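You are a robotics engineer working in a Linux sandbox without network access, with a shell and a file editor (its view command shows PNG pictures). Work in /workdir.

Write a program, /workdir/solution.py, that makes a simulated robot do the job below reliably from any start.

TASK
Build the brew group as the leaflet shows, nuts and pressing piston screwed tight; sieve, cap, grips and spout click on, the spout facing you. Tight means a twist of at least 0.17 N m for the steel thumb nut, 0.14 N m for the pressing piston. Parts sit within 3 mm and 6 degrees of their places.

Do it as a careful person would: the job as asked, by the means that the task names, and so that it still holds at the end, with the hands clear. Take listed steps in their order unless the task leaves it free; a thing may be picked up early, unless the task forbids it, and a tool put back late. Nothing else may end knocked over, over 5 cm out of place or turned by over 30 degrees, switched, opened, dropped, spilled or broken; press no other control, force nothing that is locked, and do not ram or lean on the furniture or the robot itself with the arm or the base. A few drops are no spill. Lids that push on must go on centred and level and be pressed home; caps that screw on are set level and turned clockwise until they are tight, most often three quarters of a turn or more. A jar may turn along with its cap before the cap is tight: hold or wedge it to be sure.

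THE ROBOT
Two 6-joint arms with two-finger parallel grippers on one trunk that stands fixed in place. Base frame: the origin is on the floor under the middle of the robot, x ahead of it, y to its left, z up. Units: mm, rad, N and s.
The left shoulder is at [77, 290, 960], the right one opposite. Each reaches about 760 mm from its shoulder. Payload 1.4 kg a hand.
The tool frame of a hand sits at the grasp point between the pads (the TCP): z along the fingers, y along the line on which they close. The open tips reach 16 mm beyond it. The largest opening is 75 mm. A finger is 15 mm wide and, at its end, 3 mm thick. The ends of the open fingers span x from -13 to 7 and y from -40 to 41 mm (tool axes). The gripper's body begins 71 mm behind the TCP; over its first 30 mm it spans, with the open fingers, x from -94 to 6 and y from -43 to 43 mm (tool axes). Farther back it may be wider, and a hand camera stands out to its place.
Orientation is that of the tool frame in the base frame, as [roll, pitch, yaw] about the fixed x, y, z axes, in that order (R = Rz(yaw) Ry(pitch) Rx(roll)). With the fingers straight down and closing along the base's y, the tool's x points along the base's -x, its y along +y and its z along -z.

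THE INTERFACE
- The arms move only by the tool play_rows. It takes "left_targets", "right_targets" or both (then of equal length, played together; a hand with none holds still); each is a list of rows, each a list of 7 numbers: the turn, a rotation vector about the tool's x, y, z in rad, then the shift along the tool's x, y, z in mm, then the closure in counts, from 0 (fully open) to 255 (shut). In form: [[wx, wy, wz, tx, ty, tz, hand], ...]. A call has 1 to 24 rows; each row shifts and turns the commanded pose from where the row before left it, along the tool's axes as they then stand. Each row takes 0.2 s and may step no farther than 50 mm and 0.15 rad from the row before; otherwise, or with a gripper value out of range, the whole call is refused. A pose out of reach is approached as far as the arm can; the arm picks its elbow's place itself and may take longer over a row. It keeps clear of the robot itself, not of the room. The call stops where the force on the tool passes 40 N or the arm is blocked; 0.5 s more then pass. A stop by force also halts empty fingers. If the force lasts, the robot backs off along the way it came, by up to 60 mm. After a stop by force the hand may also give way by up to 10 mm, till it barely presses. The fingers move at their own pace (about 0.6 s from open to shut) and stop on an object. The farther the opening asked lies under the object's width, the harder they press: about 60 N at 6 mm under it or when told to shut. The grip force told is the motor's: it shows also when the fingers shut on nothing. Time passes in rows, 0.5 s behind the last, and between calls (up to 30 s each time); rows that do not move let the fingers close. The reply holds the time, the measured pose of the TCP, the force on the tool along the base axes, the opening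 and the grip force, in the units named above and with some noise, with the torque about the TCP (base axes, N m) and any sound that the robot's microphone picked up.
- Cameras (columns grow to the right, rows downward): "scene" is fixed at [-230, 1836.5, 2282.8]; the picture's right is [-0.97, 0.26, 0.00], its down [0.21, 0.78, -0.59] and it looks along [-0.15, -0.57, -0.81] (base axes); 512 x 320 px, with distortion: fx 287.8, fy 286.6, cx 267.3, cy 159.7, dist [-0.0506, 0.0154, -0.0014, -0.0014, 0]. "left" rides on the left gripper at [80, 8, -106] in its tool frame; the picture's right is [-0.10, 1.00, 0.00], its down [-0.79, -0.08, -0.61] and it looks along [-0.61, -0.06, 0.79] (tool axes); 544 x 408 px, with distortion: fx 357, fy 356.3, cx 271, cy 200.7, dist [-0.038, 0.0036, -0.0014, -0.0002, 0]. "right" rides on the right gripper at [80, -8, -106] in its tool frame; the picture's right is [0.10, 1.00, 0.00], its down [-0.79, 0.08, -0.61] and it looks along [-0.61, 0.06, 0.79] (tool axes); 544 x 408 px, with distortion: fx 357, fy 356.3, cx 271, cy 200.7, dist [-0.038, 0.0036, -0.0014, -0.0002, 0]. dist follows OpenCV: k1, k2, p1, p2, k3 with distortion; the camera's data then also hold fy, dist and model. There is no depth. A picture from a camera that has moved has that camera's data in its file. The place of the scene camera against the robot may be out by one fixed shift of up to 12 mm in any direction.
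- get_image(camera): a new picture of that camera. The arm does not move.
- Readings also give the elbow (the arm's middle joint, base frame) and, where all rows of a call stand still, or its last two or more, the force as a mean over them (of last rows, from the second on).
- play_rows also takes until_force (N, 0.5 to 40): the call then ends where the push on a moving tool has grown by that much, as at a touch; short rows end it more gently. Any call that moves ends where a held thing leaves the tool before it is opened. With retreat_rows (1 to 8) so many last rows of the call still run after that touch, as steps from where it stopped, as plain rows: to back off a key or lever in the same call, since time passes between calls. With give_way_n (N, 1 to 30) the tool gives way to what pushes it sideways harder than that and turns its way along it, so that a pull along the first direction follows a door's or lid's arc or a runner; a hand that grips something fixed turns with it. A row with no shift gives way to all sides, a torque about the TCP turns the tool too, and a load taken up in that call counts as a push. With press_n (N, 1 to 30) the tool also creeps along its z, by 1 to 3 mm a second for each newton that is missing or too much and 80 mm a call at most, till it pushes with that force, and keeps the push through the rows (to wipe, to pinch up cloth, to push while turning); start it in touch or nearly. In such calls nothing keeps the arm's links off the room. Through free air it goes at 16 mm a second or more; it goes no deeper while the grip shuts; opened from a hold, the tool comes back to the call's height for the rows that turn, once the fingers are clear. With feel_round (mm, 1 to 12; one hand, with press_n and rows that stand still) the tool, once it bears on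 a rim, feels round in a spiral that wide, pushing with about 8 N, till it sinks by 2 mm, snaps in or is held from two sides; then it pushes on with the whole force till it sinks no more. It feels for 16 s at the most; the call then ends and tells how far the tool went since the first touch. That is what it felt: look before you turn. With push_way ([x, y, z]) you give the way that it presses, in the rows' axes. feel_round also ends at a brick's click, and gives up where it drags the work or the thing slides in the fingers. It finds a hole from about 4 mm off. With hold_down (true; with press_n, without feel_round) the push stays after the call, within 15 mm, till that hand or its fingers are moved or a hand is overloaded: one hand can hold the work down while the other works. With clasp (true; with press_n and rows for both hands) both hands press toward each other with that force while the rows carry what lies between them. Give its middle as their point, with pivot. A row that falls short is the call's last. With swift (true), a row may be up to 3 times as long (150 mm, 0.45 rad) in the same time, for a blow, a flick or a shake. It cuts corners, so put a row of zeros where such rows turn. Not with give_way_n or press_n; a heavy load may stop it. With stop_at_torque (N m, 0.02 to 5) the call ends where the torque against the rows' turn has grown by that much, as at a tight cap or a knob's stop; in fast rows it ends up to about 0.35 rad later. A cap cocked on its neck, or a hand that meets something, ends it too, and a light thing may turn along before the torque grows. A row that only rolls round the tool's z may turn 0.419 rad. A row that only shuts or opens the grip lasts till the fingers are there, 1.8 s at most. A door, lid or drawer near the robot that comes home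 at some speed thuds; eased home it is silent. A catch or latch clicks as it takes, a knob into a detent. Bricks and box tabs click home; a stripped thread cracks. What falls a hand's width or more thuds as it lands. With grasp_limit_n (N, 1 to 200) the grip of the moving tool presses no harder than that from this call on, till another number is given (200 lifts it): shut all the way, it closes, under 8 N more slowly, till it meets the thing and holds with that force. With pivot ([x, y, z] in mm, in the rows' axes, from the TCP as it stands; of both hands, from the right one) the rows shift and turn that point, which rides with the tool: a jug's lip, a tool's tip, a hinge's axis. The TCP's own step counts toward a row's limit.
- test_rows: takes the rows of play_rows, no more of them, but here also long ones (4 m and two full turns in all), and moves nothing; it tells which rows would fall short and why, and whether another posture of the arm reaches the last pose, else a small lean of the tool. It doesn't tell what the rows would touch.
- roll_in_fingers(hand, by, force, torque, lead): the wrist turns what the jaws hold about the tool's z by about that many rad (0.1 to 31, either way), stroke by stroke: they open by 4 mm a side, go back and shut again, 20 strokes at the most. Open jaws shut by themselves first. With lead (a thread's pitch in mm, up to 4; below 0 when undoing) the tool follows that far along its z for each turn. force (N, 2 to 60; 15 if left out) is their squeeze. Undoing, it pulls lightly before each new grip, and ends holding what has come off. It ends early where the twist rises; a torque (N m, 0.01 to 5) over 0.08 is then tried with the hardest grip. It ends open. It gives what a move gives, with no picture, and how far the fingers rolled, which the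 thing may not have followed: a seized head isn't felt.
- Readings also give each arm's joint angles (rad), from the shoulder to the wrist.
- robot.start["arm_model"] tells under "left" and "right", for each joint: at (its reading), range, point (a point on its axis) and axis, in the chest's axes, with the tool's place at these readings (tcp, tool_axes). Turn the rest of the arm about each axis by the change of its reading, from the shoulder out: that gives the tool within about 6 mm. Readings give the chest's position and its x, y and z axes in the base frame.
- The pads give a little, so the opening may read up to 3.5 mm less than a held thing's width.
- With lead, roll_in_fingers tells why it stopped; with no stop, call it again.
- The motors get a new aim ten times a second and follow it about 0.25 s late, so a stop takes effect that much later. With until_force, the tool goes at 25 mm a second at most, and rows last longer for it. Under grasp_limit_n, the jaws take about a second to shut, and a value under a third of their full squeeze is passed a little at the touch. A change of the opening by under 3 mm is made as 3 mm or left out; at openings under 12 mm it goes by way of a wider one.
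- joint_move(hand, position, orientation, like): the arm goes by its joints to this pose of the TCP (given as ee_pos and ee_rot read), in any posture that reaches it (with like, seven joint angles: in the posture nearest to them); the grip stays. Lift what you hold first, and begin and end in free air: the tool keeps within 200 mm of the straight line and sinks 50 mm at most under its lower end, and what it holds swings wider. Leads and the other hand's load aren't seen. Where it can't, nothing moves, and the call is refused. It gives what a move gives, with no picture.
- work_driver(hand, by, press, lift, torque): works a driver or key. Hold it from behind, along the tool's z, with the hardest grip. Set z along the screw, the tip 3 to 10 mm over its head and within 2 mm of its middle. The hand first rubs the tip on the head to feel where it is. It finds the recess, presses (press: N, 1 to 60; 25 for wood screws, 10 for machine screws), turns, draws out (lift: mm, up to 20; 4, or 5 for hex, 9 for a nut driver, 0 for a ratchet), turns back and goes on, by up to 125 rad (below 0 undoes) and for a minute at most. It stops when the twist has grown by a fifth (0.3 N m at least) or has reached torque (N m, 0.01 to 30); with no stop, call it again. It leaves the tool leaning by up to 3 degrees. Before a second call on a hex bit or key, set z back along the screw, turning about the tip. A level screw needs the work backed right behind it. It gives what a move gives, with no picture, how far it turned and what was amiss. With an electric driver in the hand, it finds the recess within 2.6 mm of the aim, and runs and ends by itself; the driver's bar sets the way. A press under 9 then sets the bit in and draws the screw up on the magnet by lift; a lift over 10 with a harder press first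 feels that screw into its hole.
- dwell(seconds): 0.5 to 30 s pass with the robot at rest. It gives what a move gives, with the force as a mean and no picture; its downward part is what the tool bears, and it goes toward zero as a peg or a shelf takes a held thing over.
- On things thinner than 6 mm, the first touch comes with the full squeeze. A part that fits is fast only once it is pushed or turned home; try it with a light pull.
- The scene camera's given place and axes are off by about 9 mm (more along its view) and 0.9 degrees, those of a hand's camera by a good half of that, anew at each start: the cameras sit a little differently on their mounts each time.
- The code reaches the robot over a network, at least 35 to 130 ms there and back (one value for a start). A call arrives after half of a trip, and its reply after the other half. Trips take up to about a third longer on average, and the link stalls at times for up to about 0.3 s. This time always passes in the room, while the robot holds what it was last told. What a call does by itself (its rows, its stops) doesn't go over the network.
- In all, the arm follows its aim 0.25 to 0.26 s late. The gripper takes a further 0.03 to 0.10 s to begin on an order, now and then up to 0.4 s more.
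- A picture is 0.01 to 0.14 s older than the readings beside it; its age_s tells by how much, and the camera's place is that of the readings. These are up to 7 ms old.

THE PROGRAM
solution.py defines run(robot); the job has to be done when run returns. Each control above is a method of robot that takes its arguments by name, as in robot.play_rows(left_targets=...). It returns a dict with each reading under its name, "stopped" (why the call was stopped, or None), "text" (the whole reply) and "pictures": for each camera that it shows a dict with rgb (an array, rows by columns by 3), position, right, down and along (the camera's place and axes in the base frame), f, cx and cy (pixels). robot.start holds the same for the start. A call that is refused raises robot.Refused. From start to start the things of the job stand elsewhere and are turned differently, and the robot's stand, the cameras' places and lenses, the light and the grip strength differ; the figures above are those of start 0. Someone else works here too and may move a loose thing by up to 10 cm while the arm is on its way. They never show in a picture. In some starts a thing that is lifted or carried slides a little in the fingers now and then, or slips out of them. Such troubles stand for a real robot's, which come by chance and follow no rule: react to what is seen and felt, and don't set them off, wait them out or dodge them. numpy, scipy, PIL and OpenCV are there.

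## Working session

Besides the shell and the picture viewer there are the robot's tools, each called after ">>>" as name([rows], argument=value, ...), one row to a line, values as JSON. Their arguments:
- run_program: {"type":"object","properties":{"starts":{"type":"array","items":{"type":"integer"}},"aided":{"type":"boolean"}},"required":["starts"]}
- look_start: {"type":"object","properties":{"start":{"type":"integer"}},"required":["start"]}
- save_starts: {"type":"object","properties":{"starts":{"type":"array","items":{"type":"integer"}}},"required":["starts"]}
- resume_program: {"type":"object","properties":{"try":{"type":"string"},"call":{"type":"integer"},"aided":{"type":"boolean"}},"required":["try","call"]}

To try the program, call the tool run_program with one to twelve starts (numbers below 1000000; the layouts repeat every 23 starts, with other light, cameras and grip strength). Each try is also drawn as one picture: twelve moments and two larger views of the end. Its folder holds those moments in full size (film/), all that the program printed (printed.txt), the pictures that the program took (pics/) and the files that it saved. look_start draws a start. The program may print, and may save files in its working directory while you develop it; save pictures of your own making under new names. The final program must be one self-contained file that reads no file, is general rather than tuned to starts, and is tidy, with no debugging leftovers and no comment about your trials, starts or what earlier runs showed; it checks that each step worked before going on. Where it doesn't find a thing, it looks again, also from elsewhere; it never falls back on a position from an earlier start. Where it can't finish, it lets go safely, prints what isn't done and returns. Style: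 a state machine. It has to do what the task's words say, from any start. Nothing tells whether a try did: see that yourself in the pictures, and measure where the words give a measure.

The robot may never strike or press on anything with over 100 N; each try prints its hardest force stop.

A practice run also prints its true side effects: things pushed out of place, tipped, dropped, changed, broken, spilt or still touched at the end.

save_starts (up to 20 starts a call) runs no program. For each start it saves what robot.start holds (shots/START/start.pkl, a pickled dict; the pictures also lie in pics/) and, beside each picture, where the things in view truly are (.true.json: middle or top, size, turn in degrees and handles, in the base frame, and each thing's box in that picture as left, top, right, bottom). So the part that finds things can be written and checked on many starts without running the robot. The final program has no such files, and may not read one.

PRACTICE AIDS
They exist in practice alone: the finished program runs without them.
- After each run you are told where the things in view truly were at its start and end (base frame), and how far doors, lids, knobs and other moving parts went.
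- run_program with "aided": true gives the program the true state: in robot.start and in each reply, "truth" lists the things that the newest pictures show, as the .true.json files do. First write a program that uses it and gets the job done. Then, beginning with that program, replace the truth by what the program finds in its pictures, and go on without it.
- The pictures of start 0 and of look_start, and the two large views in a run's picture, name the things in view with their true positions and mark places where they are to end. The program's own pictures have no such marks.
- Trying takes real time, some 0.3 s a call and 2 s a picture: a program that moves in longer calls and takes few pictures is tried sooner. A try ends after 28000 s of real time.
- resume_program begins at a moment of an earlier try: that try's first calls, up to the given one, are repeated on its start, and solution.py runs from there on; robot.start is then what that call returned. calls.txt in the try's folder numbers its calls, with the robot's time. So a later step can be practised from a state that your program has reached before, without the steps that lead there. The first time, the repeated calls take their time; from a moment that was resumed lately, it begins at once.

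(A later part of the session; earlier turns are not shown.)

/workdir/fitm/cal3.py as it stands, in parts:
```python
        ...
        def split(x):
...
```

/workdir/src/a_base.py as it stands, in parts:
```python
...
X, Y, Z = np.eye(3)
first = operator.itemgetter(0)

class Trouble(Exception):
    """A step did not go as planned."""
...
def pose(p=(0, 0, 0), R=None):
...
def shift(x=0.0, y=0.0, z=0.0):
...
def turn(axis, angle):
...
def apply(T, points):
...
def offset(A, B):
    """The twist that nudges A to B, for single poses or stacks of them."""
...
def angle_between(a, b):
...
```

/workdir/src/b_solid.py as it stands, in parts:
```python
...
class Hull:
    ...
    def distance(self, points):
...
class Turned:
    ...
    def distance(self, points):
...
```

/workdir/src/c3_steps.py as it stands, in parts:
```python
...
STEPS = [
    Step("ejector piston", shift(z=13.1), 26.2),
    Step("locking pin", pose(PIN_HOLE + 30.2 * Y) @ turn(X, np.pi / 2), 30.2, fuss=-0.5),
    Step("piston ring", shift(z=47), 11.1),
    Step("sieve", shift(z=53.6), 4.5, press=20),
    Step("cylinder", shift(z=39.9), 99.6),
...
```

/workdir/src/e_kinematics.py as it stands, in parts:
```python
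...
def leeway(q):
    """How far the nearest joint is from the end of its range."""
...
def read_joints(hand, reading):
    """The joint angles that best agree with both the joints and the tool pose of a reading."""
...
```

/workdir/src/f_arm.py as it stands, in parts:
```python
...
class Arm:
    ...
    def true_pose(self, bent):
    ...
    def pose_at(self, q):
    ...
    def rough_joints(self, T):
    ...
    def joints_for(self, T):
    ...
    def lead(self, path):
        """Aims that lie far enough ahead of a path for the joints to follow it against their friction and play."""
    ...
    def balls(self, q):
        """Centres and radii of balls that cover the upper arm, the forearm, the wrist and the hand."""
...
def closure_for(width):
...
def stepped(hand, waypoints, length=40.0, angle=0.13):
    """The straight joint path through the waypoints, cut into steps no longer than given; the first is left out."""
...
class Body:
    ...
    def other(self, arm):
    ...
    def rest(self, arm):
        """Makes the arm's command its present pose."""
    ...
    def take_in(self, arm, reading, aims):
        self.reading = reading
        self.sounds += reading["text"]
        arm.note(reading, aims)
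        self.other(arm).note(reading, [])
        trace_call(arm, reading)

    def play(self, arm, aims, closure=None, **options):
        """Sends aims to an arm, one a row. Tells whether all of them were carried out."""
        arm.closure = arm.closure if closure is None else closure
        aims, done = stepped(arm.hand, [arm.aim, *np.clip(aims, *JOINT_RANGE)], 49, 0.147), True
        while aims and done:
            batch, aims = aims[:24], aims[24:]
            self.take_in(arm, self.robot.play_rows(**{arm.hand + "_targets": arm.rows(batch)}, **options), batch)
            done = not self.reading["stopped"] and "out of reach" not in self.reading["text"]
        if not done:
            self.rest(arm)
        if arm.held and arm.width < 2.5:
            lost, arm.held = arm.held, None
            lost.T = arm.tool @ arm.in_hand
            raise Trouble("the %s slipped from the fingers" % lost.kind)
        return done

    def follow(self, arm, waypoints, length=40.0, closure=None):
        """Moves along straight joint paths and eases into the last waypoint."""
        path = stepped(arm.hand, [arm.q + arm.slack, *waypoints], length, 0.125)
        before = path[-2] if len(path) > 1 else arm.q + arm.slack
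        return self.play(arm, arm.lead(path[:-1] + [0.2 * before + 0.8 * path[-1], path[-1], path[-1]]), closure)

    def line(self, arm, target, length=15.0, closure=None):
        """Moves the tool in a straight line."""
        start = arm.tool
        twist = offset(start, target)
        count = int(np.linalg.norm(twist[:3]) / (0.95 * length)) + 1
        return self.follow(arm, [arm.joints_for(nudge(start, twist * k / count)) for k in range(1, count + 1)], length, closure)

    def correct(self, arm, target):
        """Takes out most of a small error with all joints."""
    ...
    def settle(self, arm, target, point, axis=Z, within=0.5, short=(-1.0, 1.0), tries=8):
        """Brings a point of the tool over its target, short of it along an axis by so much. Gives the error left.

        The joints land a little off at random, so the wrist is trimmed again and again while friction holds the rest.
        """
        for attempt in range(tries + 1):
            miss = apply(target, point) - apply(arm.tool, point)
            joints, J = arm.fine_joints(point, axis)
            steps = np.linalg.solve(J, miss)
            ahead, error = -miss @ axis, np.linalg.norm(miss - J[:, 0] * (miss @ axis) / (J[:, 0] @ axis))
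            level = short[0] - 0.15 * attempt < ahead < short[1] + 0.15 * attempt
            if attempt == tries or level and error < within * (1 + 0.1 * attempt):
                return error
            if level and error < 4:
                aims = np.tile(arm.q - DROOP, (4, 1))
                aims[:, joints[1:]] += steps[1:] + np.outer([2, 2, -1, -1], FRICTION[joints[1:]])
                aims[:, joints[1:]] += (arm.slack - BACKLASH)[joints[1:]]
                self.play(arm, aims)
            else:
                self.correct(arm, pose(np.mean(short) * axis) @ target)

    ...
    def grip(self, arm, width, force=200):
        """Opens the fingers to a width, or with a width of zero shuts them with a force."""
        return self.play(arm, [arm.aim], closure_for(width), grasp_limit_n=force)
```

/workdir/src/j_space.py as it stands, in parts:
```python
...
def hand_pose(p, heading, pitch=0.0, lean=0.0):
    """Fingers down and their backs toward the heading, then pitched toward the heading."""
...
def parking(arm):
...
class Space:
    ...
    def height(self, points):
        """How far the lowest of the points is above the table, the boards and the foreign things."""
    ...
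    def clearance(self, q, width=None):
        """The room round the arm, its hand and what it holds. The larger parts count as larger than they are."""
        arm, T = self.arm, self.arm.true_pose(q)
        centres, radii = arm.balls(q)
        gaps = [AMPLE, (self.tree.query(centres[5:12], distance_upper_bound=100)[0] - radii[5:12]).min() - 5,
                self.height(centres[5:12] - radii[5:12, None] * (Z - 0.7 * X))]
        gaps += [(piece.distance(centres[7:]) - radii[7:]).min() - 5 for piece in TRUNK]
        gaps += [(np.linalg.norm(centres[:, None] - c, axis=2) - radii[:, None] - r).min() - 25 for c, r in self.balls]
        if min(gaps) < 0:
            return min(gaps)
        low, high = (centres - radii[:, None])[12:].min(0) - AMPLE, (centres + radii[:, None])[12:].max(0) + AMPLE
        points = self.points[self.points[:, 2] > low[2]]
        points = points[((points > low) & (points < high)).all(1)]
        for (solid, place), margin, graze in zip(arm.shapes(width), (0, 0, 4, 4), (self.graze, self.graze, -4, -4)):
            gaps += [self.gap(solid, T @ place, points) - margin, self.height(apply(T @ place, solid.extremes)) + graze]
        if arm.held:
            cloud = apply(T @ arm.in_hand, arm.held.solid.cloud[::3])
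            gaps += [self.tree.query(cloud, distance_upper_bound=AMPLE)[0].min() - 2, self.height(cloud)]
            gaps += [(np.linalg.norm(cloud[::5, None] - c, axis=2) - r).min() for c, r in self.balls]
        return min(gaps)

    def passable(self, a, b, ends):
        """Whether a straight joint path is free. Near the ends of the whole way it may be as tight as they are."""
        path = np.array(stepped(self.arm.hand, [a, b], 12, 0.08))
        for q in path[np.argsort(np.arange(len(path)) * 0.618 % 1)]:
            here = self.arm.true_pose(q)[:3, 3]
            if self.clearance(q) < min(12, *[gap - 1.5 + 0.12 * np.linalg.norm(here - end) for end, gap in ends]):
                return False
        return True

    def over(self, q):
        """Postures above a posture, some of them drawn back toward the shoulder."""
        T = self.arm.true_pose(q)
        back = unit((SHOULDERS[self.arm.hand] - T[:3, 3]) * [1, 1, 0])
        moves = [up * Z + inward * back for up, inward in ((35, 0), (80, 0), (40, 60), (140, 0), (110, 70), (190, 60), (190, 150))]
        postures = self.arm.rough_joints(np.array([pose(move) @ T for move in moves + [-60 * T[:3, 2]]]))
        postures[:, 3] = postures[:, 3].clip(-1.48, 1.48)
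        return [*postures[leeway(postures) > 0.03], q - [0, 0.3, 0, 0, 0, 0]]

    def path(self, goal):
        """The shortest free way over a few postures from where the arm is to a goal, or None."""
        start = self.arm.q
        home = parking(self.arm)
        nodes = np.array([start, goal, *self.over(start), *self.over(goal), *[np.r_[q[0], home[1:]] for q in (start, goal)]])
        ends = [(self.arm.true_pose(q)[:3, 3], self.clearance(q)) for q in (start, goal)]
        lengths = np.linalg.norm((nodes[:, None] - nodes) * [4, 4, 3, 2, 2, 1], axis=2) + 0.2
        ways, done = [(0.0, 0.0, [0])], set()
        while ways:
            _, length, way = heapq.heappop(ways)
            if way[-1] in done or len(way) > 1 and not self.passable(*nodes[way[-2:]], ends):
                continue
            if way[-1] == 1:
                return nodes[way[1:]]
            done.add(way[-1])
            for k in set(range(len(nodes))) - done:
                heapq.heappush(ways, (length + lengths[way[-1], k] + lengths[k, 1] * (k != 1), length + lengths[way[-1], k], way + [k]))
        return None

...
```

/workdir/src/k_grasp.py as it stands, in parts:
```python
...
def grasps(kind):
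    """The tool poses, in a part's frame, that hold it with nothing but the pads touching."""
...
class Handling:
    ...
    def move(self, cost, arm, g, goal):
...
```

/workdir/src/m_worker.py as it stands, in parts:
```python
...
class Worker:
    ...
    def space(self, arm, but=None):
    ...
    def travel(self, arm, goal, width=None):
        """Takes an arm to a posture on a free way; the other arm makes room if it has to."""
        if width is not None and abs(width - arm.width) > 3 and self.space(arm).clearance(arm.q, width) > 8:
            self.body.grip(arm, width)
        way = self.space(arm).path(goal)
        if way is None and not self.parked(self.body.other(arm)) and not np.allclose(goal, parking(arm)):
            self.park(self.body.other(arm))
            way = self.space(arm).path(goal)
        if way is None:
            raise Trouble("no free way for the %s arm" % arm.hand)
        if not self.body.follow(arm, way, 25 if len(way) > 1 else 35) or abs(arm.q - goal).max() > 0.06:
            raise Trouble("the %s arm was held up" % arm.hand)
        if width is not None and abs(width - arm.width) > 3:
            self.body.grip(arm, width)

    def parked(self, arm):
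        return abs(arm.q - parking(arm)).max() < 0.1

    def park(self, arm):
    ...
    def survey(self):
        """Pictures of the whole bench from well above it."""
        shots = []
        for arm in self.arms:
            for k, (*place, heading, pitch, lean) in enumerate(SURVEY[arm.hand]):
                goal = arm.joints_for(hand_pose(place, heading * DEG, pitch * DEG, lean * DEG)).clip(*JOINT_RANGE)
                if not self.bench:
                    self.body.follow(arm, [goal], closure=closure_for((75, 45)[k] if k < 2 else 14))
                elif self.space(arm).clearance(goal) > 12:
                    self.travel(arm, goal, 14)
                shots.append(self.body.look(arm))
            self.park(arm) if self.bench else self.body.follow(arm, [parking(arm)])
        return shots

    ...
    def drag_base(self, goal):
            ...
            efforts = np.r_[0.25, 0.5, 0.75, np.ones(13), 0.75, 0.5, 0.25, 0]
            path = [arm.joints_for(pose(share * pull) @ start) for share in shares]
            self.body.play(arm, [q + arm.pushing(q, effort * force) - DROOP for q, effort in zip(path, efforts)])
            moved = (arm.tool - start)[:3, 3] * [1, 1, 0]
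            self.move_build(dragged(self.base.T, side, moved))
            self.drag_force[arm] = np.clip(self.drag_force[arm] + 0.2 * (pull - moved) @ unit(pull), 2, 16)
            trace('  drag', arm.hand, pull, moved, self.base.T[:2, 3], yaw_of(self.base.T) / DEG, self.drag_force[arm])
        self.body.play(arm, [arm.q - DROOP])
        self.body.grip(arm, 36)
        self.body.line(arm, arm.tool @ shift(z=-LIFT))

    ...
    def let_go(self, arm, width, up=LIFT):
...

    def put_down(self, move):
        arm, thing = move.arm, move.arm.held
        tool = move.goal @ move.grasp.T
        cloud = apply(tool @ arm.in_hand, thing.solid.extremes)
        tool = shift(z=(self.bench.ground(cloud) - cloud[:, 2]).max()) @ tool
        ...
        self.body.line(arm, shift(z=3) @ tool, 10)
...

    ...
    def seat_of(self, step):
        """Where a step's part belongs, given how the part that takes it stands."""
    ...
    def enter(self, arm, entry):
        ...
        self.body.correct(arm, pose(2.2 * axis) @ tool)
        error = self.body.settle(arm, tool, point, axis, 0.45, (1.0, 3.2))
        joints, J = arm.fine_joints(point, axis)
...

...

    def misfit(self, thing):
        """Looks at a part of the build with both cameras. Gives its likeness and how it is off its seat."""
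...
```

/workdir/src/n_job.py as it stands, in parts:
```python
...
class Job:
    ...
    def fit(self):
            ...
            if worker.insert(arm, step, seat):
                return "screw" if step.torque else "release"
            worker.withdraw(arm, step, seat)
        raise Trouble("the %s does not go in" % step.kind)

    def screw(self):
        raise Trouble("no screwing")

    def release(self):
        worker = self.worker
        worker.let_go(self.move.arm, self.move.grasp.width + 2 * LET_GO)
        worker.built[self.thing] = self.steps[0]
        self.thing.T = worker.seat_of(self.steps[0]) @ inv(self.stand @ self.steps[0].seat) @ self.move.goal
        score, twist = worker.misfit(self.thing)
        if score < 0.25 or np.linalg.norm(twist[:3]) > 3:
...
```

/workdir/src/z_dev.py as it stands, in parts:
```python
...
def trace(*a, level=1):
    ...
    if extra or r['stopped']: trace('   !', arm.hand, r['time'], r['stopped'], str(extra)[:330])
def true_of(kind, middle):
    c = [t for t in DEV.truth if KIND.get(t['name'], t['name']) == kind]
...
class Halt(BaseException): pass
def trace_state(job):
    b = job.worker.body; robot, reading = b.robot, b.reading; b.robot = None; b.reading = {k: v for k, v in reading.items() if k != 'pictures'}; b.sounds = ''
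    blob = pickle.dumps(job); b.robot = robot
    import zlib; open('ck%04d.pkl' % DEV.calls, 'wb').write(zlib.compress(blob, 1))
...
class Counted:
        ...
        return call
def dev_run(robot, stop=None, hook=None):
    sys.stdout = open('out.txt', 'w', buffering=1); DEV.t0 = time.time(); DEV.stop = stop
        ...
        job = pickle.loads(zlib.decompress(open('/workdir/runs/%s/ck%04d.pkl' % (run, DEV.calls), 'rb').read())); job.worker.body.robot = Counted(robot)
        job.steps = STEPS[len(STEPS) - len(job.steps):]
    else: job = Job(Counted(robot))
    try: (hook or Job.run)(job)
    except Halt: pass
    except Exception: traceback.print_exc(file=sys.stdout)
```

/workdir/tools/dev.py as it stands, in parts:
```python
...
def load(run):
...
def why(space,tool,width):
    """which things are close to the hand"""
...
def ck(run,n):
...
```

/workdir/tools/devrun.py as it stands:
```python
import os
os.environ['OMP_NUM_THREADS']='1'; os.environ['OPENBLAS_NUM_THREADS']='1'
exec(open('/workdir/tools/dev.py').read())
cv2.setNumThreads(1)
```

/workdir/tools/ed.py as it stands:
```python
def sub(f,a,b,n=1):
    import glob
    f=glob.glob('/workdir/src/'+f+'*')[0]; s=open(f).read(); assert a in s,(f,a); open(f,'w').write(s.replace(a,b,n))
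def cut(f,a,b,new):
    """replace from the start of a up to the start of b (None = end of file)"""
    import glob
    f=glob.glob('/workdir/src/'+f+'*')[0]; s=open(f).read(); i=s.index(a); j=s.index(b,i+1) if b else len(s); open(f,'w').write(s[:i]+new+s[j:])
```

>>> resume_program(try="015_start1", call=148, aided=true)

```text
start 1: the program ran to its end; ended at 449 s after 93 calls; force stops 0; side effects: bg pin is still touched; picture: runs/016_start1/film.png
truly, at the start (base frame, mm): brew group base middle [570.0, 60.0, 810.0], turned -83.0 degrees; ejector piston middle [414.0, 240.0, 770.0], turned 176.0 degrees; locking pin middle [346.0, 317.0, 755.0], turned 102.0 degrees; piston ring middle [369.0, 368.0, 758.0], turned -91.0 degrees; brew cylinder middle [488.0, 246.0, 770.0], turned 91.0 degrees; long spring middle [459.0, 362.0, 777.0], turned -91.0 degrees; side frame middle [564.0, 356.0, 801.0], turned -91.0 degrees; long spring middle [460.0, 422.0, 777.0], turned -91.0 degrees; side frame middle [563.0, 266.0, 801.0], turned -91.0 degrees; head plate middle [626.0, -251.0, 759.0], turned -103.0 degrees; valve plunger middle [516.0, -364.0, 763.0], turned 3.0 degrees; coffee sieve middle [370.0, 438.0, 758.0], turned -91.0 degrees; steel thumb nut middle [535.0, -172.0, 755.0], turned -14.0 degrees; steel thumb nut middle [557.0, -112.0, 755.0], turned -163.0 degrees; pressing piston middle [509.0, -309.0, 778.0], turned -23.0 degrees; valve cap middle [401.0, -51.0, 752.0], turned 144.0 degrees
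truly, at the end (base frame, mm): brew group base middle [380.0, 32.0, 810.0], turned -88.0 degrees; ejector piston middle [381.0, 32.0, 778.0], turned -93.0 degrees; locking pin middle [557.0, 161.0, 783.0], turned 154.0 degrees; brew cylinder middle [488.0, 246.0, 770.0], turned 91.0 degrees; side frame middle [564.0, 356.0, 801.0], turned -91.0 degrees; side frame middle [563.0, 266.0, 801.0], turned -91.0 degrees; head plate middle [626.0, -251.0, 759.0], turned -103.0 degrees; valve plunger middle [516.0, -364.0, 763.0], turned 3.0 degrees; steel thumb nut middle [535.0, -172.0, 755.0], turned -14.0 degrees; steel thumb nut middle [557.0, -112.0, 755.0], turned -163.0 degrees; pressing piston middle [509.0, -309.0, 778.0], turned -23.0 degrees; valve cap middle [377.0, -221.0, 760.0], turned 126.0 degrees; coffee spout middle [442.0, -363.0, 757.0], turned -59.0 degrees; release grip middle [357.0, -327.0, 755.0], turned 148.0 degrees; brew group parts board middle [474.0, 337.0, 755.0], turned -91.0 degrees; brew group leaflet middle [834.0, -41.0, 873.0], turned -90.0 degrees
```

```bash
cd /workdir; ls runs | tail -2; cut -c1-260 runs/016*/out.txt | tail -70
```

```text
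015_start4
016_start1
 148 == fetch ejector piston cpu 1 wall 0 pics 0 t 0
 152   found ejector piston 0.45 [415.0, 240.0, 771.0] yaw 11 lean 0 off [1.4, -0.4, 0.6] true yaw 176.0 tilt 0
 152   plan seat 3.2 left pick40 put40 w38+20 [380.  32. 753.]
 155   take ejector piston left 0.29 [1.6, -0.6, 0.0]
 155 == fetch ejector piston cpu 5 wall 25 pics 3 t 294
 160   found ejector piston 0.5 [415.0, 240.0, 771.0] yaw -1 lean 0 off [1.1, 0.2, 0.6] true yaw 176.0 tilt 0
 160   plan seat 2.8 left pick40 put40 w38+20 [380.  32. 753.]
 163   take ejector piston left 0.36 [2.1, -1.3, 0.0]
 171   shut 36.3 37.6 1.4 [0.6, 1.1, 1.2, -0.3, -0.1, -0.2]
 172 == fit ejector piston cpu 8 wall 69 pics 6 t 321
 179   scores [0.6, 0.5] hand [-0.5, 0.1, 2.2, -0.2, 1.1, -0.1] shift [[-1.5, 1.2, -2.2], [0.8, -1.3, -1.4]]
 189   enter 1.3 [2.6, 0.2, 2.9, 0.8, -1.4, -0.0] [1.2, 0.3, 0.0, 0.8, -1.0, -0.0]
 190   push 4 2.5 [-0.0, -0.2, 21.6, -0.6, -1.5, 0.2]
 191   slid [0.9, 0.2, 2.0, 0.6, -0.3, -0.0]
 192   push 7 3 [0.7, 0.1, 1.6, 0.8, -0.4, -0.0]
 192 == release ejector piston cpu 9 wall 149 pics 8 t 365
 197   misfit ejector piston 0.58 [-0.1, 0.8, 2.3] 0.6 mine [0.1, 0.7, 37.9] true [0.0, 1.0, 38.0] tilt 0 z [756.0, 801.0]
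 197 == choose locking pin cpu 9 wall 157 pics 10 t 368
 197 == fetch locking pin cpu 9 wall 157 pics 10 t 368
 203   found locking pin 0.58 [349.0, 316.0, 756.0] yaw 130 lean 85 off [2.9, -1.5, 0.6] true yaw 118.0 tilt 90
 203   plan bench 2.8 left pick16 put0 w14+20 [583. 180. 747.]
 207   take locking pin left 0.58 [-2.1, 0.2, 0.0]
 215   shut 12.5 13.9 2.3 [2.4, 5.0, 1.4, -0.8, 0.1, 0.4]
 223 == fetch locking pin cpu 16 wall 247 pics 13 t 420
 228   found locking pin 0.71 [561.0, 158.0, 747.0] yaw -38 lean 90 off [-0.0, 0.4, -0.0] true yaw 142.0 tilt 96
 228   plan seat 1.9 left pick36 put39 w14+20 [398.  26. 766.]
 232   take locking pin left 0.71 [1.2, 0.9, 0.0]
 240   shut 12.3 13.9 1.5 [2.8, -1.0, 1.4, -0.1, 0.6, -0.0]
 241 == fit locking pin cpu 17 wall 285 pics 16 t 449
Traceback (most recent call last):
  File "/workdir/src/z_dev.py", line 64, in dev_run
    try: (hook or Job.run)(job)
         ~~~~~~~~~~~~~~~~~^^^^^
  File "/workdir/src/n_job.py", line 16, in run
    self.state = getattr(self, self.state)()
                 ~~~~~~~~~~~~~~~~~~~~~~~~~^^
  File "/workdir/src/n_job.py", line 87, in fit
    seat = worker.present(arm, step, spin)
  File "/workdir/src/m_worker.py", line 295, in present
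    self.travel(arm, arm.joints_for(shift(z=12) @ tool))
    ~~~~~~~~~~~^^^^^^^^^^^^^^^^^^^^^^^^^^^^^^^^^^^^^^^^^
  File "/workdir/src/m_worker.py", line 38, in travel
    raise Trouble("no free way for the %s arm" % arm.hand)
<run_path>.Trouble: no free way for the left arm
```

```bash
cd /workdir && cat > /tmp/a.py <<'EOF'
exec(open('/workdir/tools/devrun.py').read())
job=ck('016_start1',241); w=job.worker; arm=job.move.arm; step=STEPS[1]
spin = inv(job.stand @ step.seat) @ job.move.goal
for ih in (arm.in_hand, inv(job.move.grasp.T)):
    tool = w.seat_of(step) @ shift(z=step.depth + 8) @ spin @ inv(ih)
    sp=w.space(arm); g=arm.joints_for(shift(z=12)@tool); print(g, sp.clearance(g), sp.clearance(arm.q), why(sp,shift(z=12)@tool,12), tool[:3,3])
    print([round(sp.clearance(q)) for q in sp.over(g)],[round(sp.clearance(q)) for q in sp.over(arm.q)], sp.path(g))
print([(round(angle_between(g.T[:3,2],-Z)/DEG),g.width) for g in grasps('ejector piston')])
EOF
python3 /tmp/a.py; cat runs/016_start1/calls.txt | sed -n 170,195p
```

```text
[-1.05  0.59  1.92  0.54  0.66  0.96] 6.476242359523926 16.0 {} [301.06  19.48 778.12]
[-4, -10, -9, -10, -56, 16, 16, -16, 2] [16, 16, -2, 16, 16, 16, 16, 9, 16] None
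[-1.05  0.6   1.92  0.54  0.65  0.96] 8.824338589144974 16.0 {} [299.62  20.17 775.38]
[-3, -11, -8, -11, -57, 16, 16, -15, 1] [16, 16, -2, 16, 16, 16, 16, 9, 16] None
[(20, 29.5), (10, 29.5), (0, 29.5), (10, 29.5), (20, 29.5), (180, 37.6), (170, 37.6), (160, 37.6), (150, 37.6), (140, 37.6), (130, 37.6), (120, 37.6), (110, 37.6), (100, 37.6), (90, 37.6), (80, 37.6), (70, 37.6), (60, 37.6), (50, 37.6), (40, 37.6), (30, 37.6), (20, 37.6), (10, 37.6), (0, 37.6), (10, 37.6), (20, 37.6), (30, 37.6), (40, 37.6), (50, 37.6), (60, 37.6), (70, 37.6), (80, 37.6), (90, 37.6), (100, 37.6), (110, 37.6), (120, 37.6), (130, 37.6), (140, 37.6), (150, 37.6), (160, 37.6), (170, 37.6)]
170 318.4 s play_rows
171 319.5 s play_rows
172 321.3 s play_rows
173 326.8 s play_rows
174 332.2 s play_rows
175 332.9 s play_rows
176 334.2 s play_rows
177 334.3 s get_image
178 339.6 s play_rows
179 339.7 s get_image
180 340.6 s play_rows
181 341.4 s play_rows
182 342.7 s play_rows
183 344.1 s play_rows
184 345.4 s play_rows
185 346.8 s play_rows
186 348.1 s play_rows
187 349.5 s play_rows
188 350.8 s play_rows
189 352.4 s play_rows
190 357.6 s play_rows
191 359.5 s play_rows
192 364.7 s play_rows
193 365.4 s play_rows
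194 366.4 s play_rows
195 368.4 s play_rows
```

View /workdir/runs/016_start1/v0179.jpg

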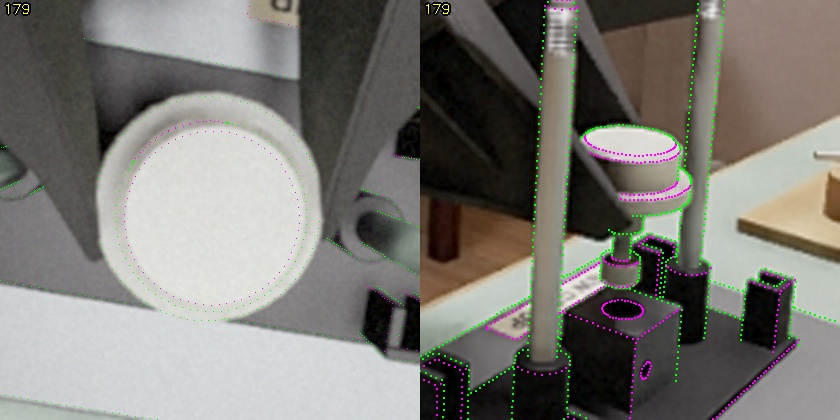

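```bash
cd /workdir && python3 - <<'EOF'
exec(open('/workdir/tools/ed.py').read())
sub('c3','shift(z=13.1), 26.2)','shift(z=15.4), 23.9)')
sub('c3','shift(z=47), 11.1','shift(z=49.3), 11.1')
sub('c3','shift(z=53.6), 4.5','shift(z=55.9), 4.5')
cut('j_','    def path(self, goal)','        ends = [','''    def path(self, goal):
        """A free way from where the arm is to a goal, or None. Where the usual postures fail, random ones join them."""
        ends, home = np.array([self.arm.q, goal]), parking(self.arm)
        nodes = [*ends, *self.over(ends[0]), *self.over(goal), *[np.r_[q[0], home[1:]] for q in ends]]
        for count in (0, 60, 150):
            toward = ends + (home - ends) * RANDOM.uniform(0, 0.7, (count, 2, 6)) ** 2
            scattered = (toward + RANDOM.normal(0, (0.15, 0.1, 0.12, 0.15, 0.15, 0.15), toward.shape)).reshape(-1, 6)
            nodes += [q for q in scattered if leeway(q) > 0.05 and self.clearance(q) > 12][:count // 3]
            if (way := self.shortest(np.array(nodes))) is not None:
                return way
        return None

    def shortest(self, nodes):
        """The shortest free way from the first posture to the second, or None."""
''')
sub('j_','self.clearance(q)) for q in (start, goal)]','self.clearance(q)) for q in nodes[:2]]')
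sub('j_','''        postures = self.arm.rough_joints(np.array([pose(move) @ T for move in moves + [-60 * T[:3, 2]]]))''','''        moves += [-60 * T[:3, 2], (25, 120 * SIDE[self.arm.hand], 70)]
        postures = self.arm.rough_joints(np.array([pose(move) @ T for move in moves]))''')
sub('a_','first = op','RANDOM = np.random.default_rng(0)\nfirst = op')
sub('f_','''        arm.closure = arm.closure if closure is None else closure
        aims, done = stepped(arm.hand, [arm.aim, *np.clip(aims, *JOINT_RANGE)], 49, 0.147), True
''','''        pace = 3 if options.get("swift") else 1
        aims, done = stepped(arm.hand, [arm.aim, *(aim.clip(*JOINT_RANGE) for aim in aims)], 49 * pace, 0.147 * pace), True
        if width is not None:
            arm.closure, aims = closure_for(width), [arm.aim] + aims
''')
sub('f_','def play(self, arm, aims, closure=None, **options):\n        """Sends aims to an arm, one a row. Tells','def play(self, arm, aims, width=None, **options):\n        """Sets the fingers if a width is given, then sends aims to an arm, one a row. Tells')
sub('f_','length=40.0, closure=None','length=40.0, width=None'); sub('f_','path[-1], path[-1]]), closure)','path[-1], path[-1]]), width)')
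sub('f_','length=15.0, closure=None','length=15.0, width=None'); sub('f_','length, closure)','length, width)')
sub('f_','self.play(arm, [arm.aim], closure_for(width), grasp_limit_n=force)','self.play(arm, [], width, grasp_limit_n=force)')
sub('m_','closure=closure_for((75, 45)[k] if k < 2 else 14))','width={0: 75, 1: 45, 2: 14}.get(k))')
cut('m_','        if width is not None and abs(width - arm.width) > 3 and','    def parked','''        change = width is not None and abs(width - arm.width) > 3
        early = change and self.space(arm).clearance(arm.q, width) > 8
        arm.width = width if early else arm.width
        way = self.space(arm).path(goal, patient=self.parked(self.body.other(arm)))
        if way is None and not self.parked(self.body.other(arm)):
            if not np.allclose(goal, parking(arm)):
                self.park(self.body.other(arm))
            way = self.space(arm).path(goal)
        if way is None:
            raise Trouble("no free way for the %s arm" % arm.hand)
        if not self.body.follow(arm, way, 30 if len(way) > 1 else 40, width if early else None) or abs(arm.q - goal).max() > 0.06:
            raise Trouble("the %s arm was held up" % arm.hand)
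        if change and not early:
            self.body.grip(arm, width)

''')
sub('j_','def path(self, goal):','def path(self, goal, patient=True):'); sub('j_','for count in (0, 60, 150):','for count in (0, 60, 150) if patient else (0,):')
sub('f_','''        for attempt in range(tries + 1):
            miss =''','''        bias, trimmed = np.zeros(6), False
        for attempt in range(tries + 1):
            miss =''')
sub('f_','''            if level and error < 4:
                aims = np.tile(arm.q - DROOP, (4, 1))
''','''            trace('     settle', error, ahead, joints, steps * 1000, level=1)
            bias[joints[1:]] += 0.5 * trimmed * steps[1:]
            if trimmed := level and error < 4:
                aims = np.tile(arm.q - DROOP + bias, (4, 1))
''')
sub('f_','''        self.reading = reading
''','''        trace_motion(arm, reading, aims)
        self.reading = reading
''')
sub('z_','def true_of','''def trace_motion(arm, r, aims):
    with open('motion.pkl', 'ab') as f: pickle.dump((DEV.calls, arm.hand, arm.q, arm.aim, np.array(aims), read_joints(arm.hand, r), bool(arm.held), [x.name for x in traceback.extract_stack()[-7:-2]], r[arm.hand + '_contact_force'], r[arm.hand + '_ft_torque']), f)
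def true_of''')
cut('m_','''        self.body.grip(arm, width)
        if arm.held:''','    def put_down','''        if arm.held:
            arm.held.T, arm.held = arm.tool @ arm.in_hand, None
        self.body.line(arm, shift(z=up) @ arm.tool, 10, width)

''')
sub('m_','''        self.body.grip(arm, 36)
        self.body.line(arm, arm.tool @ shift(z=-LIFT))''','''        self.body.line(arm, arm.tool @ shift(z=-LIFT), width=36)''')
sub('m_','axis, 0.45, (1.0, 3.2))','axis, 0.55, (0.8, 3.6), 5)')
sub('m_','    def misfit(self','''    def stroke(self, arm, centre, angle, sink, width=None, **options):
        """Turns the hand clockwise about an upright axis."""
        start, shares = arm.tool, np.linspace(0, 1, int(abs(angle) / 0.3) + 2)[1:]
        path = [arm.joints_for(pose(centre - share * sink * Z) @ turn(Z, -share * angle) @ pose(-centre) @ start) for share in shares]
        self.body.play(arm, arm.lead(path + path[-1:]), width, swift=True, **options)
        trace('  stroke', angle, 'lag', (arm.aim + DROOP - arm.q) * 1000, 'off', offset(arm.pose_at(path[-1]), arm.tool)[:3], arm.width, np.array(self.body.reading[arm.hand + '_ft_torque']))

    def screw(self, arm, thing, builtin):
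        point, _, width, depth, _ = HOLDS[thing.kind][0]
        for k in range(14):
            self.misfit(thing)
            centre = apply(thing.T, point)
            heading = np.arctan2(*(centre - SHOULDERS[arm.hand])[1::-1])
            tool = hand_pose(centre + (TIP - depth) * Z, heading + (0.7 if builtin else 1.2))
            if k == 0:
                self.travel(arm, arm.joints_for(shift(z=14) @ tool), width + 12)
            self.body.line(arm, tool, 6, width + 12)
            self.body.correct(arm, tool)
            if builtin:
                reading = self.body.robot.roll_in_fingers(hand=arm.hand, by=6.2, force=15, torque=0.28, lead=2.0)
                self.body.take_in(arm, reading, [])
                arm.closure = closure_for(arm.width)
                trace('  rolled', offset(tool, arm.tool), arm.width)
                self.body.rest(arm)
                if 'twist' in reading['text'] and k > 0 and offset(self.seat_of(self.built[thing]), thing.T)[2] < 1.5: break
            else:
                self.stroke(arm, centre, 2.4, 2, 0, grasp_limit_n=18)
                tight = (arm.q - arm.aim)[5] > 0.03
                self.stroke(arm, centre, -2.4, -1, width + 10)
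                if tight and offset(self.seat_of(self.built[thing]), thing.T)[2] < 1.5: break
        self.body.line(arm, shift(z=16) @ arm.tool, 8, width + 12)

    def misfit(self''')
cut('n_','''                return "screw" if''','            worker.withdraw','''                return "release"
''')
cut('n_','    def screw(self)','    def release','')
sub('n_','''        score, twist = worker.misfit''','''        if self.steps[0].torque:
            self.thing.T = at
            worker.screw(self.move.arm, self.thing, len(self.steps) % 2 == 0)
        score, twist = worker.misfit''')
sub('n_','''        worker.let_go(self.move.arm, self.move.grasp.width + 2 * LET_GO)
''','''        worker.let_go(self.move.arm, self.move.grasp.width + 2 * LET_GO, 22)
        at = self.thing.T
''')
sub('z_',"    else: job = Job(Counted(robot))","""    else:
        job = Job(Counted(robot))
        if steps: job.after_survey = steps(int(os.getcwd().split('start')[-1]))""")
sub('z_',"hook=None):","hook=None, steps=None):")
sub('z_',"        job.steps = STEPS[len(STEPS) - len(job.steps):]\n","        job.steps = [min((s for s in STEPS if s.kind == o.kind), key=lambda s: np.abs(s.seat - o.seat).sum()) for o in job.steps]\n")
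sub('z_',"def trace_state(job):\n","def trace_state(job):\n    if job.state == 'choose' and hasattr(job, 'after_survey'): job.steps = job.after_survey; del job.after_survey\n")
EOF
python3 - <<'EOF'
import json,glob
for s in range(20):
    for f in glob.glob(f'/workdir/shots/{s}/**/*.true.json',recursive=True):
        d=json.load(open(f)); b=[t for t in (d if isinstance(d,list) else d.get('things',d)) if t['name']=='brew group base']
        if b: print(s,b[0]['centre'][:2],b[0]['yaw'],end=' | '); break
EOF
python3 /tmp/a.py | head -8 | cut -c1-200
```

```text
0 [516.0, 55.0] 93.0 | 1 [570.0, 60.0] -83.0 | 2 [544.0, 133.0] -7.0 | 3 [511.0, 91.0] -168.0 | 4 [500.0, 126.0] 166.0 | 5 [521.0, 151.0] 50.0 | 6 [590.0, 129.0] 165.0 | 7 [507.0, 104.0] 5.0 | 8 [557.0, 31.0] -94.0 | 9 [498.0, 22.0] 4.0 | 10 [585.0, 3.0] -78.0 | 11 [543.0, 93.0] 167.0 | 12 [486.0, -39.0] -2.0 | 13 [490.0, 94.0] 12.0 | 14 [556.0, 34.0] -173.0 | 15 [542.0, -2.0] 85.0 | 16 [489.0, -8.0] -73.0 | 17 [526.0, 109.0] -59.0 | 18 [510.0, 7.0] -179.0 | 19 [571.0, 4.0] 2.0 | [-1.05  0.59  1.92  0.54  0.66  0.96] 6.476242359523926 16.0 {} [301.06  19.48 778.12]
[-4, -10, -9, -10, -56, 16, 16, -16, 15, 2] [16, 16, -2, 16, 16, 16, 16, 9, -1, 16] None
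[-1.05  0.6   1.92  0.54  0.65  0.96] 8.824338589144974 16.0 {} [299.62  20.17 775.38]
[-3, -11, -8, -11, -57, 16, 16, -15, 14, 1] [16, 16, -2, 16, 16, 16, 16, 9, -1, 16] None
[(20, 29.5), (10, 29.5), (0, 29.5), (10, 29.5), (20, 29.5), (180, 37.6), (170, 37.6), (160, 37.6), (150, 37.6), (140, 37.6), (130, 37.6), (120, 37.6), (110, 37.6), (100, 37.6), (90, 37.6), (80, 37.6),
```

```bash
cd /workdir && cat >> /tmp/a.py <<'EOF'
n=sp.over(g)[8]
for q in np.linspace(g,n,8): print(round(sp.clearance(q),1), why(sp,arm.true_pose(q),12), [(np.linalg.norm(arm.balls(q)[0][:, None] - c, axis=2) - arm.balls(q)[1][:, None] - r).min() for c,r in sp.balls])
c,r=arm.balls(g); print([(p.distance(c[7:])-r[7:]) for p in TRUNK])
EOF
python3 /tmp/a.py | tail -9 | cut -c1-250
```

```text
8.8 {} [202.7659815903566]
1.3 {} [220.00242764915345]
6.9 {} [237.63651790845364]
1.9 {} [255.3993599248413]
10.7 {} [273.06870220144896]
13.0 {} [290.46159979285136]
14.2 {} [307.0090706692578]
14.1 {} [322.59693350337636]
[array([ 89.25,  61.99,  43.03,  49.15,  46.42,  87.24,  89.08, 121.56,  37.04,  47.38]), array([ 95.81, 111.92, 128.03, 134.15, 131.42, 172.24, 174.08, 206.56,  79.12, 132.38])]
```

```bash
cd /workdir && cat >> /tmp/a.py <<'EOF'
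print('--')
for q in sp.over(g)[:4]+list(np.linspace(g,n,8)[1:4:2]):
    T=arm.true_pose(q); cloud=apply(T@arm.in_hand,arm.held.solid.cloud); c,r=arm.balls(q)
    print(why(sp,T,12), sp.tree.query(cloud)[0].min(), sp.height(cloud), [(p.distance(c[7:])-r[7:]).round() for p in TRUNK][0],c[[11,15]])
EOF
python3 /tmp/a.py | sed -n '/--/,$p' | cut -c1-250
```

```text
--
{'trunk': -3} 13.495869447293291 62.41684758874908 [112.  89.  66.  49.  46.  87.  89. 122.   2.  47.] [[238.42 -23.16 975.81]
 [159.12   5.66 862.96]]
{'trunk': -11} 40.054052758556836 107.41684758874885 [140. 123. 105.  77.  46.  87.  89. 122.  -6.  47.] [[ 238.42  -23.16 1020.81]
 [ 159.12    5.66  907.96]]
{'trunk': -8} 49.02800666877257 67.41684758874874 [125. 100.  74.  38.   7.  48.  50.  82.  -3.   8.] [[199.32  22.34 980.81]
 [120.02  51.16 867.96]]
{'trunk': -11} 53.1411814901598 167.41684758874908 [174. 165. 156. 137.  57.  87.  89. 122.  -6.  47.] [[ 238.42  -23.16 1080.81]
 [ 159.12    5.66  967.96]]
{} 3.266083392762895 39.880906709299325 [100.  74.  48.  55.  54.  95.  96. 129.  24.  55.] [[246.07  -7.13 953.62]
 [166.34  21.48 841.02]]
{} 3.8732512885177655 62.46480995725858 [119.  94.  68.  63.  65. 106. 107. 139.  12.  66.] [[257.29  26.64 976.56]
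 [177.14  55.   864.2 ]]
```

```bash
cd /workdir && python3 - <<'EOF'
exec(open('/workdir/tools/ed.py').read())
sub('j_','(25, 120 * SIDE[self.arm.hand], 70)]','(0, 90 * SIDE[self.arm.hand], 12), (60, 170 * SIDE[self.arm.hand], 90)]')
cut('j_','            toward = ends','            if (way :=','''            moves = RANDOM.normal(0, 50, (count, 3)) + 40 * Z
            scattered = [self.arm.rough_joints(pose(move) @ self.arm.true_pose(q)) for move in moves for q in ends]
            nodes += [q for q in scattered if leeway(q) > 0.05 and self.clearance(q) > 6][:count // 3]
''')
sub('j_','self.shortest(np.array(nodes))','self.shortest(np.array(nodes), 5 if count else 12)')
sub('j_','def shortest(self, nodes):','def shortest(self, nodes, margin):')
sub('j_','ends):\n                continue','ends, margin):\n                continue')
sub('j_','def passable(self, a, b, ends):','def passable(self, a, b, ends, margin):')
sub('j_','< min(12, *[gap','< min(margin, *[gap')
sub('m_','self.travel(arm, arm.joints_for(shift(z=12) @ tool))','self.travel(arm, arm.joints_for(pose(8 * Z + self.seat_of(step)[:3, 2] * [16, 16, 4]) @ tool))')
EOF
python3 - <<'EOF'
exec(open('/workdir/tools/devrun.py').read())
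job=ck('016_start1',241); w=job.worker; arm=job.move.arm; step=STEPS[1]
spin = inv(job.stand @ step.seat) @ job.move.goal
tool = w.seat_of(step) @ shift(z=step.depth + 8) @ spin @ inv(arm.in_hand)
t=time.time(); sp=w.space(arm); g=arm.joints_for(pose(8 * Z + w.seat_of(step)[:3, 2] * [16, 16, 4])@tool); p=sp.path(g); print(sp.clearance(g),arm.true_pose(p)[:,:3,3],time.time()-t)
arm.q=arm.joints_for(shift(z=22)@w.seat_of(step)@spin@inv(arm.in_hand)); arm.held.T=w.seat_of(step); arm.held=None; p=w.space(arm).path(parking(arm)); print(arm.true_pose(p)[:,:3,3],time.time()-t)
EOF
cat > solution.py <<'EOF'
exec(open('/workdir/tools/devrun.py').read())
def run(robot): dev_run(robot, steps=lambda s: {16: STEPS[:1] + STEPS[2:], 1: STEPS[7:], 10: STEPS[7:10] + STEPS[12:], 17: STEPS[1:2] + STEPS[4:10] + STEPS[16:]}[s])
EOF
```

```text
16.0 [[479.73 139.69 869.57]
 [351.54 152.95 835.48]
 [283.88  21.48 784.9 ]] 5.435899496078491
[[338.21  22.62 939.14]
 [289.28 439.61 989.26]] 5.532974720001221
```

>>> run_program(starts=[16,1,10,17], aided=true)

```text
start 16: the program ran to its end; ended at 261 s after 113 calls; force stops 0; side effects: none; picture: runs/017_start16/film.png
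truly, at the start (base frame, mm): brew group base middle [489.0, -8.0, 810.0], turned -73.0 degrees; ejector piston middle [366.0, 189.0, 770.0], turned -61.0 degrees; locking pin middle [397.0, 236.0, 755.0], turned -88.0 degrees; piston ring middle [385.0, 301.0, 758.0], turned -88.0 degrees; brew cylinder middle [478.0, 203.0, 770.0], turned -88.0 degrees; long spring middle [475.0, 298.0, 777.0], turned -88.0 degrees; side frame middle [580.0, 296.0, 801.0], turned -88.0 degrees; long spring middle [473.0, 358.0, 777.0], turned -88.0 degrees; side frame middle [583.0, 207.0, 801.0], turned -88.0 degrees; head plate middle [649.0, -150.0, 755.0], turned -97.0 degrees; valve plunger middle [394.0, -144.0, 763.0], turned 57.0 degrees; coffee sieve middle [383.0, 370.0, 758.0], turned -88.0 degrees; steel thumb nut middle [532.0, -182.0, 755.0], turned 15.0 degrees; steel thumb nut middle [486.0, -194.0, 755.0], turned -39.0 degrees; pressing piston middle [474.0, -378.0, 778.0], turned -163.0 degrees; valve cap middle [334.0, -209.0, 752.0], turned -6.0 degrees
truly, at the end (base frame, mm): brew group base middle [378.0, 1.0, 810.0], turned -92.0 degrees; ejector piston middle [366.0, 189.0, 770.0], turned -61.0 degrees; locking pin middle [397.0, 236.0, 755.0], turned -88.0 degrees; piston ring middle [385.0, 301.0, 758.0], turned -88.0 degrees; brew cylinder middle [478.0, 203.0, 770.0], turned -88.0 degrees; long spring middle [475.0, 298.0, 777.0], turned -88.0 degrees; side frame middle [580.0, 296.0, 801.0], turned -88.0 degrees; long spring middle [473.0, 358.0, 777.0], turned -88.0 degrees; side frame middle [583.0, 207.0, 801.0], turned -88.0 degrees; head plate middle [649.0, -150.0, 755.0], turned -97.0 degrees; valve plunger middle [495.0, -274.0,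 763.0], turned 28.0 degrees; coffee sieve middle [383.0, 370.0, 758.0], turned -88.0 degrees; steel thumb nut middle [532.0, -182.0, 755.0], turned 15.0 degrees; steel thumb nut middle [486.0, -194.0, 755.0], turned -39.0 degrees; pressing piston middle [474.0, -378.0, 778.0], turned -163.0 degrees; valve cap middle [334.0, -209.0, 752.0], turned -6.0 degrees

start 1: the program ran to its end; ended at 398 s after 204 calls; force stops 0; side effects: bg side1 is still touched; picture: runs/017_start1/film.png
truly, at the start (base frame, mm): brew group base middle [570.0, 60.0, 810.0], turned -83.0 degrees; ejector piston middle [414.0, 240.0, 770.0], turned 176.0 degrees; locking pin middle [346.0, 317.0, 755.0], turned 102.0 degrees; piston ring middle [369.0, 368.0, 758.0], turned -91.0 degrees; brew cylinder middle [488.0, 246.0, 770.0], turned 91.0 degrees; long spring middle [459.0, 362.0, 777.0], turned -91.0 degrees; side frame middle [564.0, 356.0, 801.0], turned -91.0 degrees; long spring middle [460.0, 422.0, 777.0], turned -91.0 degrees; side frame middle [563.0, 266.0, 801.0], turned -91.0 degrees; head plate middle [626.0, -251.0, 759.0], turned -103.0 degrees; valve plunger middle [516.0, -364.0, 763.0], turned 3.0 degrees; coffee sieve middle [370.0, 438.0, 758.0], turned -91.0 degrees; steel thumb nut middle [535.0, -172.0, 755.0], turned -14.0 degrees; steel thumb nut middle [557.0, -112.0, 755.0], turned -163.0 degrees; pressing piston middle [509.0, -309.0, 778.0], turned -23.0 degrees; valve cap middle [401.0, -51.0, 752.0], turned 144.0 degrees
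truly, at the end (base frame, mm): brew group base middle [380.0, 31.0, 810.0], turned -89.0 degrees; ejector piston middle [414.0, 240.0, 770.0], turned 176.0 degrees; locking pin middle [346.0, 317.0, 755.0], turned 102.0 degrees; piston ring middle [369.0, 368.0, 758.0], turned -91.0 degrees; brew cylinder middle [488.0, 246.0, 770.0], turned 91.0 degrees; long spring middle [459.0, 362.0, 777.0], turned -91.0 degrees; side frame middle [379.0, 88.0, 838.0], turned -90.0 degrees; long spring middle [460.0, 422.0, 777.0], turned -91.0 degrees; side frame middle [381.0, -26.0, 809.0], turned -89.0 degrees; head plate middle [626.0, -251.0, 759.0], turned -103.0 degrees; valve plunger middle [516.0, -364.0, 763.0], turned 3.0 degrees; coffee sieve middle [370.0, 437.0, 758.0], turned -91.0 degrees; steel thumb nut middle [535.0, -172.0, 755.0], turned -14.0 degrees; steel thumb nut middle [557.0, -112.0, 755.0], turned -163.0 degrees; pressing piston middle [509.0, -309.0, 778.0], turned -23.0 degrees; valve cap middle [376.0, -222.0, 760.0], turned 125.0 degrees

start 10: the program ran to its end; ended at 374 s after 170 calls; force stops 0; side effects: bg side2 is still touched; picture: runs/017_start10/film.png
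truly, at the start (base frame, mm): brew group base middle [585.0, 3.0, 810.0], turned -78.0 degrees; ejector piston middle [391.0, 218.0, 770.0], turned -112.0 degrees; piston ring middle [357.0, 298.0, 758.0], turned -83.0 degrees; brew cylinder middle [459.0, 209.0, 770.0], turned -83.0 degrees; side frame middle [552.0, 311.0, 801.0], turned -83.0 degrees; long spring middle [440.0, 363.0, 777.0], turned -83.0 degrees; side frame middle [563.0, 221.0, 801.0], turned -83.0 degrees; head plate middle [601.0, -230.0, 763.0], turned 90.0 degrees; coffee sieve middle [349.0, 367.0, 758.0], turned -83.0 degrees; steel thumb nut middle [479.0, -224.0, 755.0], turned 33.0 degrees; steel thumb nut middle [531.0, -225.0, 755.0], turned -4.0 degrees; pressing piston middle [525.0, -305.0, 778.0], turned 91.0 degrees; valve cap middle [376.0, -230.0, 760.0], turned 80.0 degrees; coffee spout middle [426.0, -355.0, 757.0], turned 152.0 degrees; release grip middle [532.0, -384.0, 755.0], turned -66.0 degrees; release grip middle [374.0, -286.0, 755.0], turned -20.0 degrees
truly, at the end (base frame, mm): brew group base middle [378.0, -1.0, 810.0], turned -91.0 degrees; ejector piston middle [391.0, 218.0, 770.0], turned -112.0 degrees; locking pin middle [428.0, 451.0, 747.0], turned -58.0 degrees; piston ring middle [357.0, 298.0, 758.0], turned -83.0 degrees; brew cylinder middle [459.0, 209.0, 770.0], turned -83.0 degrees; side frame middle [552.0, 311.0, 801.0], turned -83.0 degrees; side frame middle [375.0, -54.0, 837.0], turned -91.0 degrees; head plate middle [601.0, -230.0, 763.0], turned 90.0 degrees; coffee sieve middle [349.0, 367.0, 758.0], turned -83.0 degrees; steel thumb nut middle [479.0, -224.0, 755.0], turned 33.0 degrees; steel thumb nut middle [531.0,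 -225.0, 755.0], turned -4.0 degrees; pressing piston middle [525.0, -305.0, 778.0], turned 91.0 degrees; valve cap middle [376.0, -230.0, 760.0], turned 80.0 degrees; coffee spout middle [426.0, -355.0, 757.0], turned 152.0 degrees; release grip middle [532.0, -384.0, 755.0], turned -66.0 degrees; brew group fittings board middle [497.0, -273.0, 748.0], turned -92.0 degrees

start 17: the program ran to its end; ended at 336 s after 155 calls; force stops 0; side effects: none; picture: runs/017_start17/film.png
truly, at the start (base frame, mm): brew group base middle [526.0, 109.0, 810.0], turned -59.0 degrees; ejector piston middle [371.0, 231.0, 762.0], turned -91.0 degrees; locking pin middle [385.0, 356.0, 755.0], turned -91.0 degrees; piston ring middle [376.0, 421.0, 758.0], turned -91.0 degrees; brew cylinder middle [465.0, 320.0, 770.0], turned -91.0 degrees; long spring middle [466.0, 415.0, 777.0], turned -91.0 degrees; side frame middle [571.0, 409.0, 801.0], turned -91.0 degrees; long spring middle [467.0, 475.0, 777.0], turned -91.0 degrees; side frame middle [570.0, 319.0, 801.0], turned -91.0 degrees; head plate middle [628.0, -228.0, 761.0], turned 77.0 degrees; valve plunger middle [391.0, -267.0, 763.0], turned 94.0 degrees; coffee sieve middle [377.0, 491.0, 758.0], turned -91.0 degrees; steel thumb nut middle [548.0, -68.0, 755.0], turned 90.0 degrees; steel thumb nut middle [553.0, -149.0, 755.0], turned 164.0 degrees; pressing piston middle [511.0, -205.0, 778.0], turned -95.0 degrees; valve cap middle [335.0, -254.0, 752.0], turned 5.0 degrees
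truly, at the end (base frame, mm): brew group base middle [373.0, 99.0, 810.0], turned -91.0 degrees; ejector piston middle [429.0, -133.0, 770.0], turned -118.0 degrees; locking pin middle [394.0, 356.0, 755.0], turned -91.0 degrees; piston ring middle [385.0, 421.0, 758.0], turned -90.0 degrees; brew cylinder middle [473.0, 320.0, 770.0], turned -90.0 degrees; long spring middle [475.0, 415.0, 777.0], turned -91.0 degrees; side frame middle [580.0, 409.0, 801.0], turned -91.0 degrees; long spring middle [475.0, 475.0, 777.0], turned -91.0 degrees; side frame middle [579.0, 319.0, 801.0], turned -90.0 degrees; head plate middle [628.0, -228.0, 761.0], turned 77.0 degrees; valve plunger middle [391.0, -267.0, 763.0], turned 94.0 degrees; coffee sieve middle [386.0, 491.0, 758.0], turned -91.0 degrees; steel thumb nut middle [553.0, -149.0, 755.0], turned 164.0 degrees; pressing piston middle [511.0, -205.0, 778.0], turned -95.0 degrees; valve cap middle [335.0, -254.0, 752.0], turned 5.0 degrees; coffee spout middle [390.0, -227.0, 757.0], turned -142.0 degrees
```

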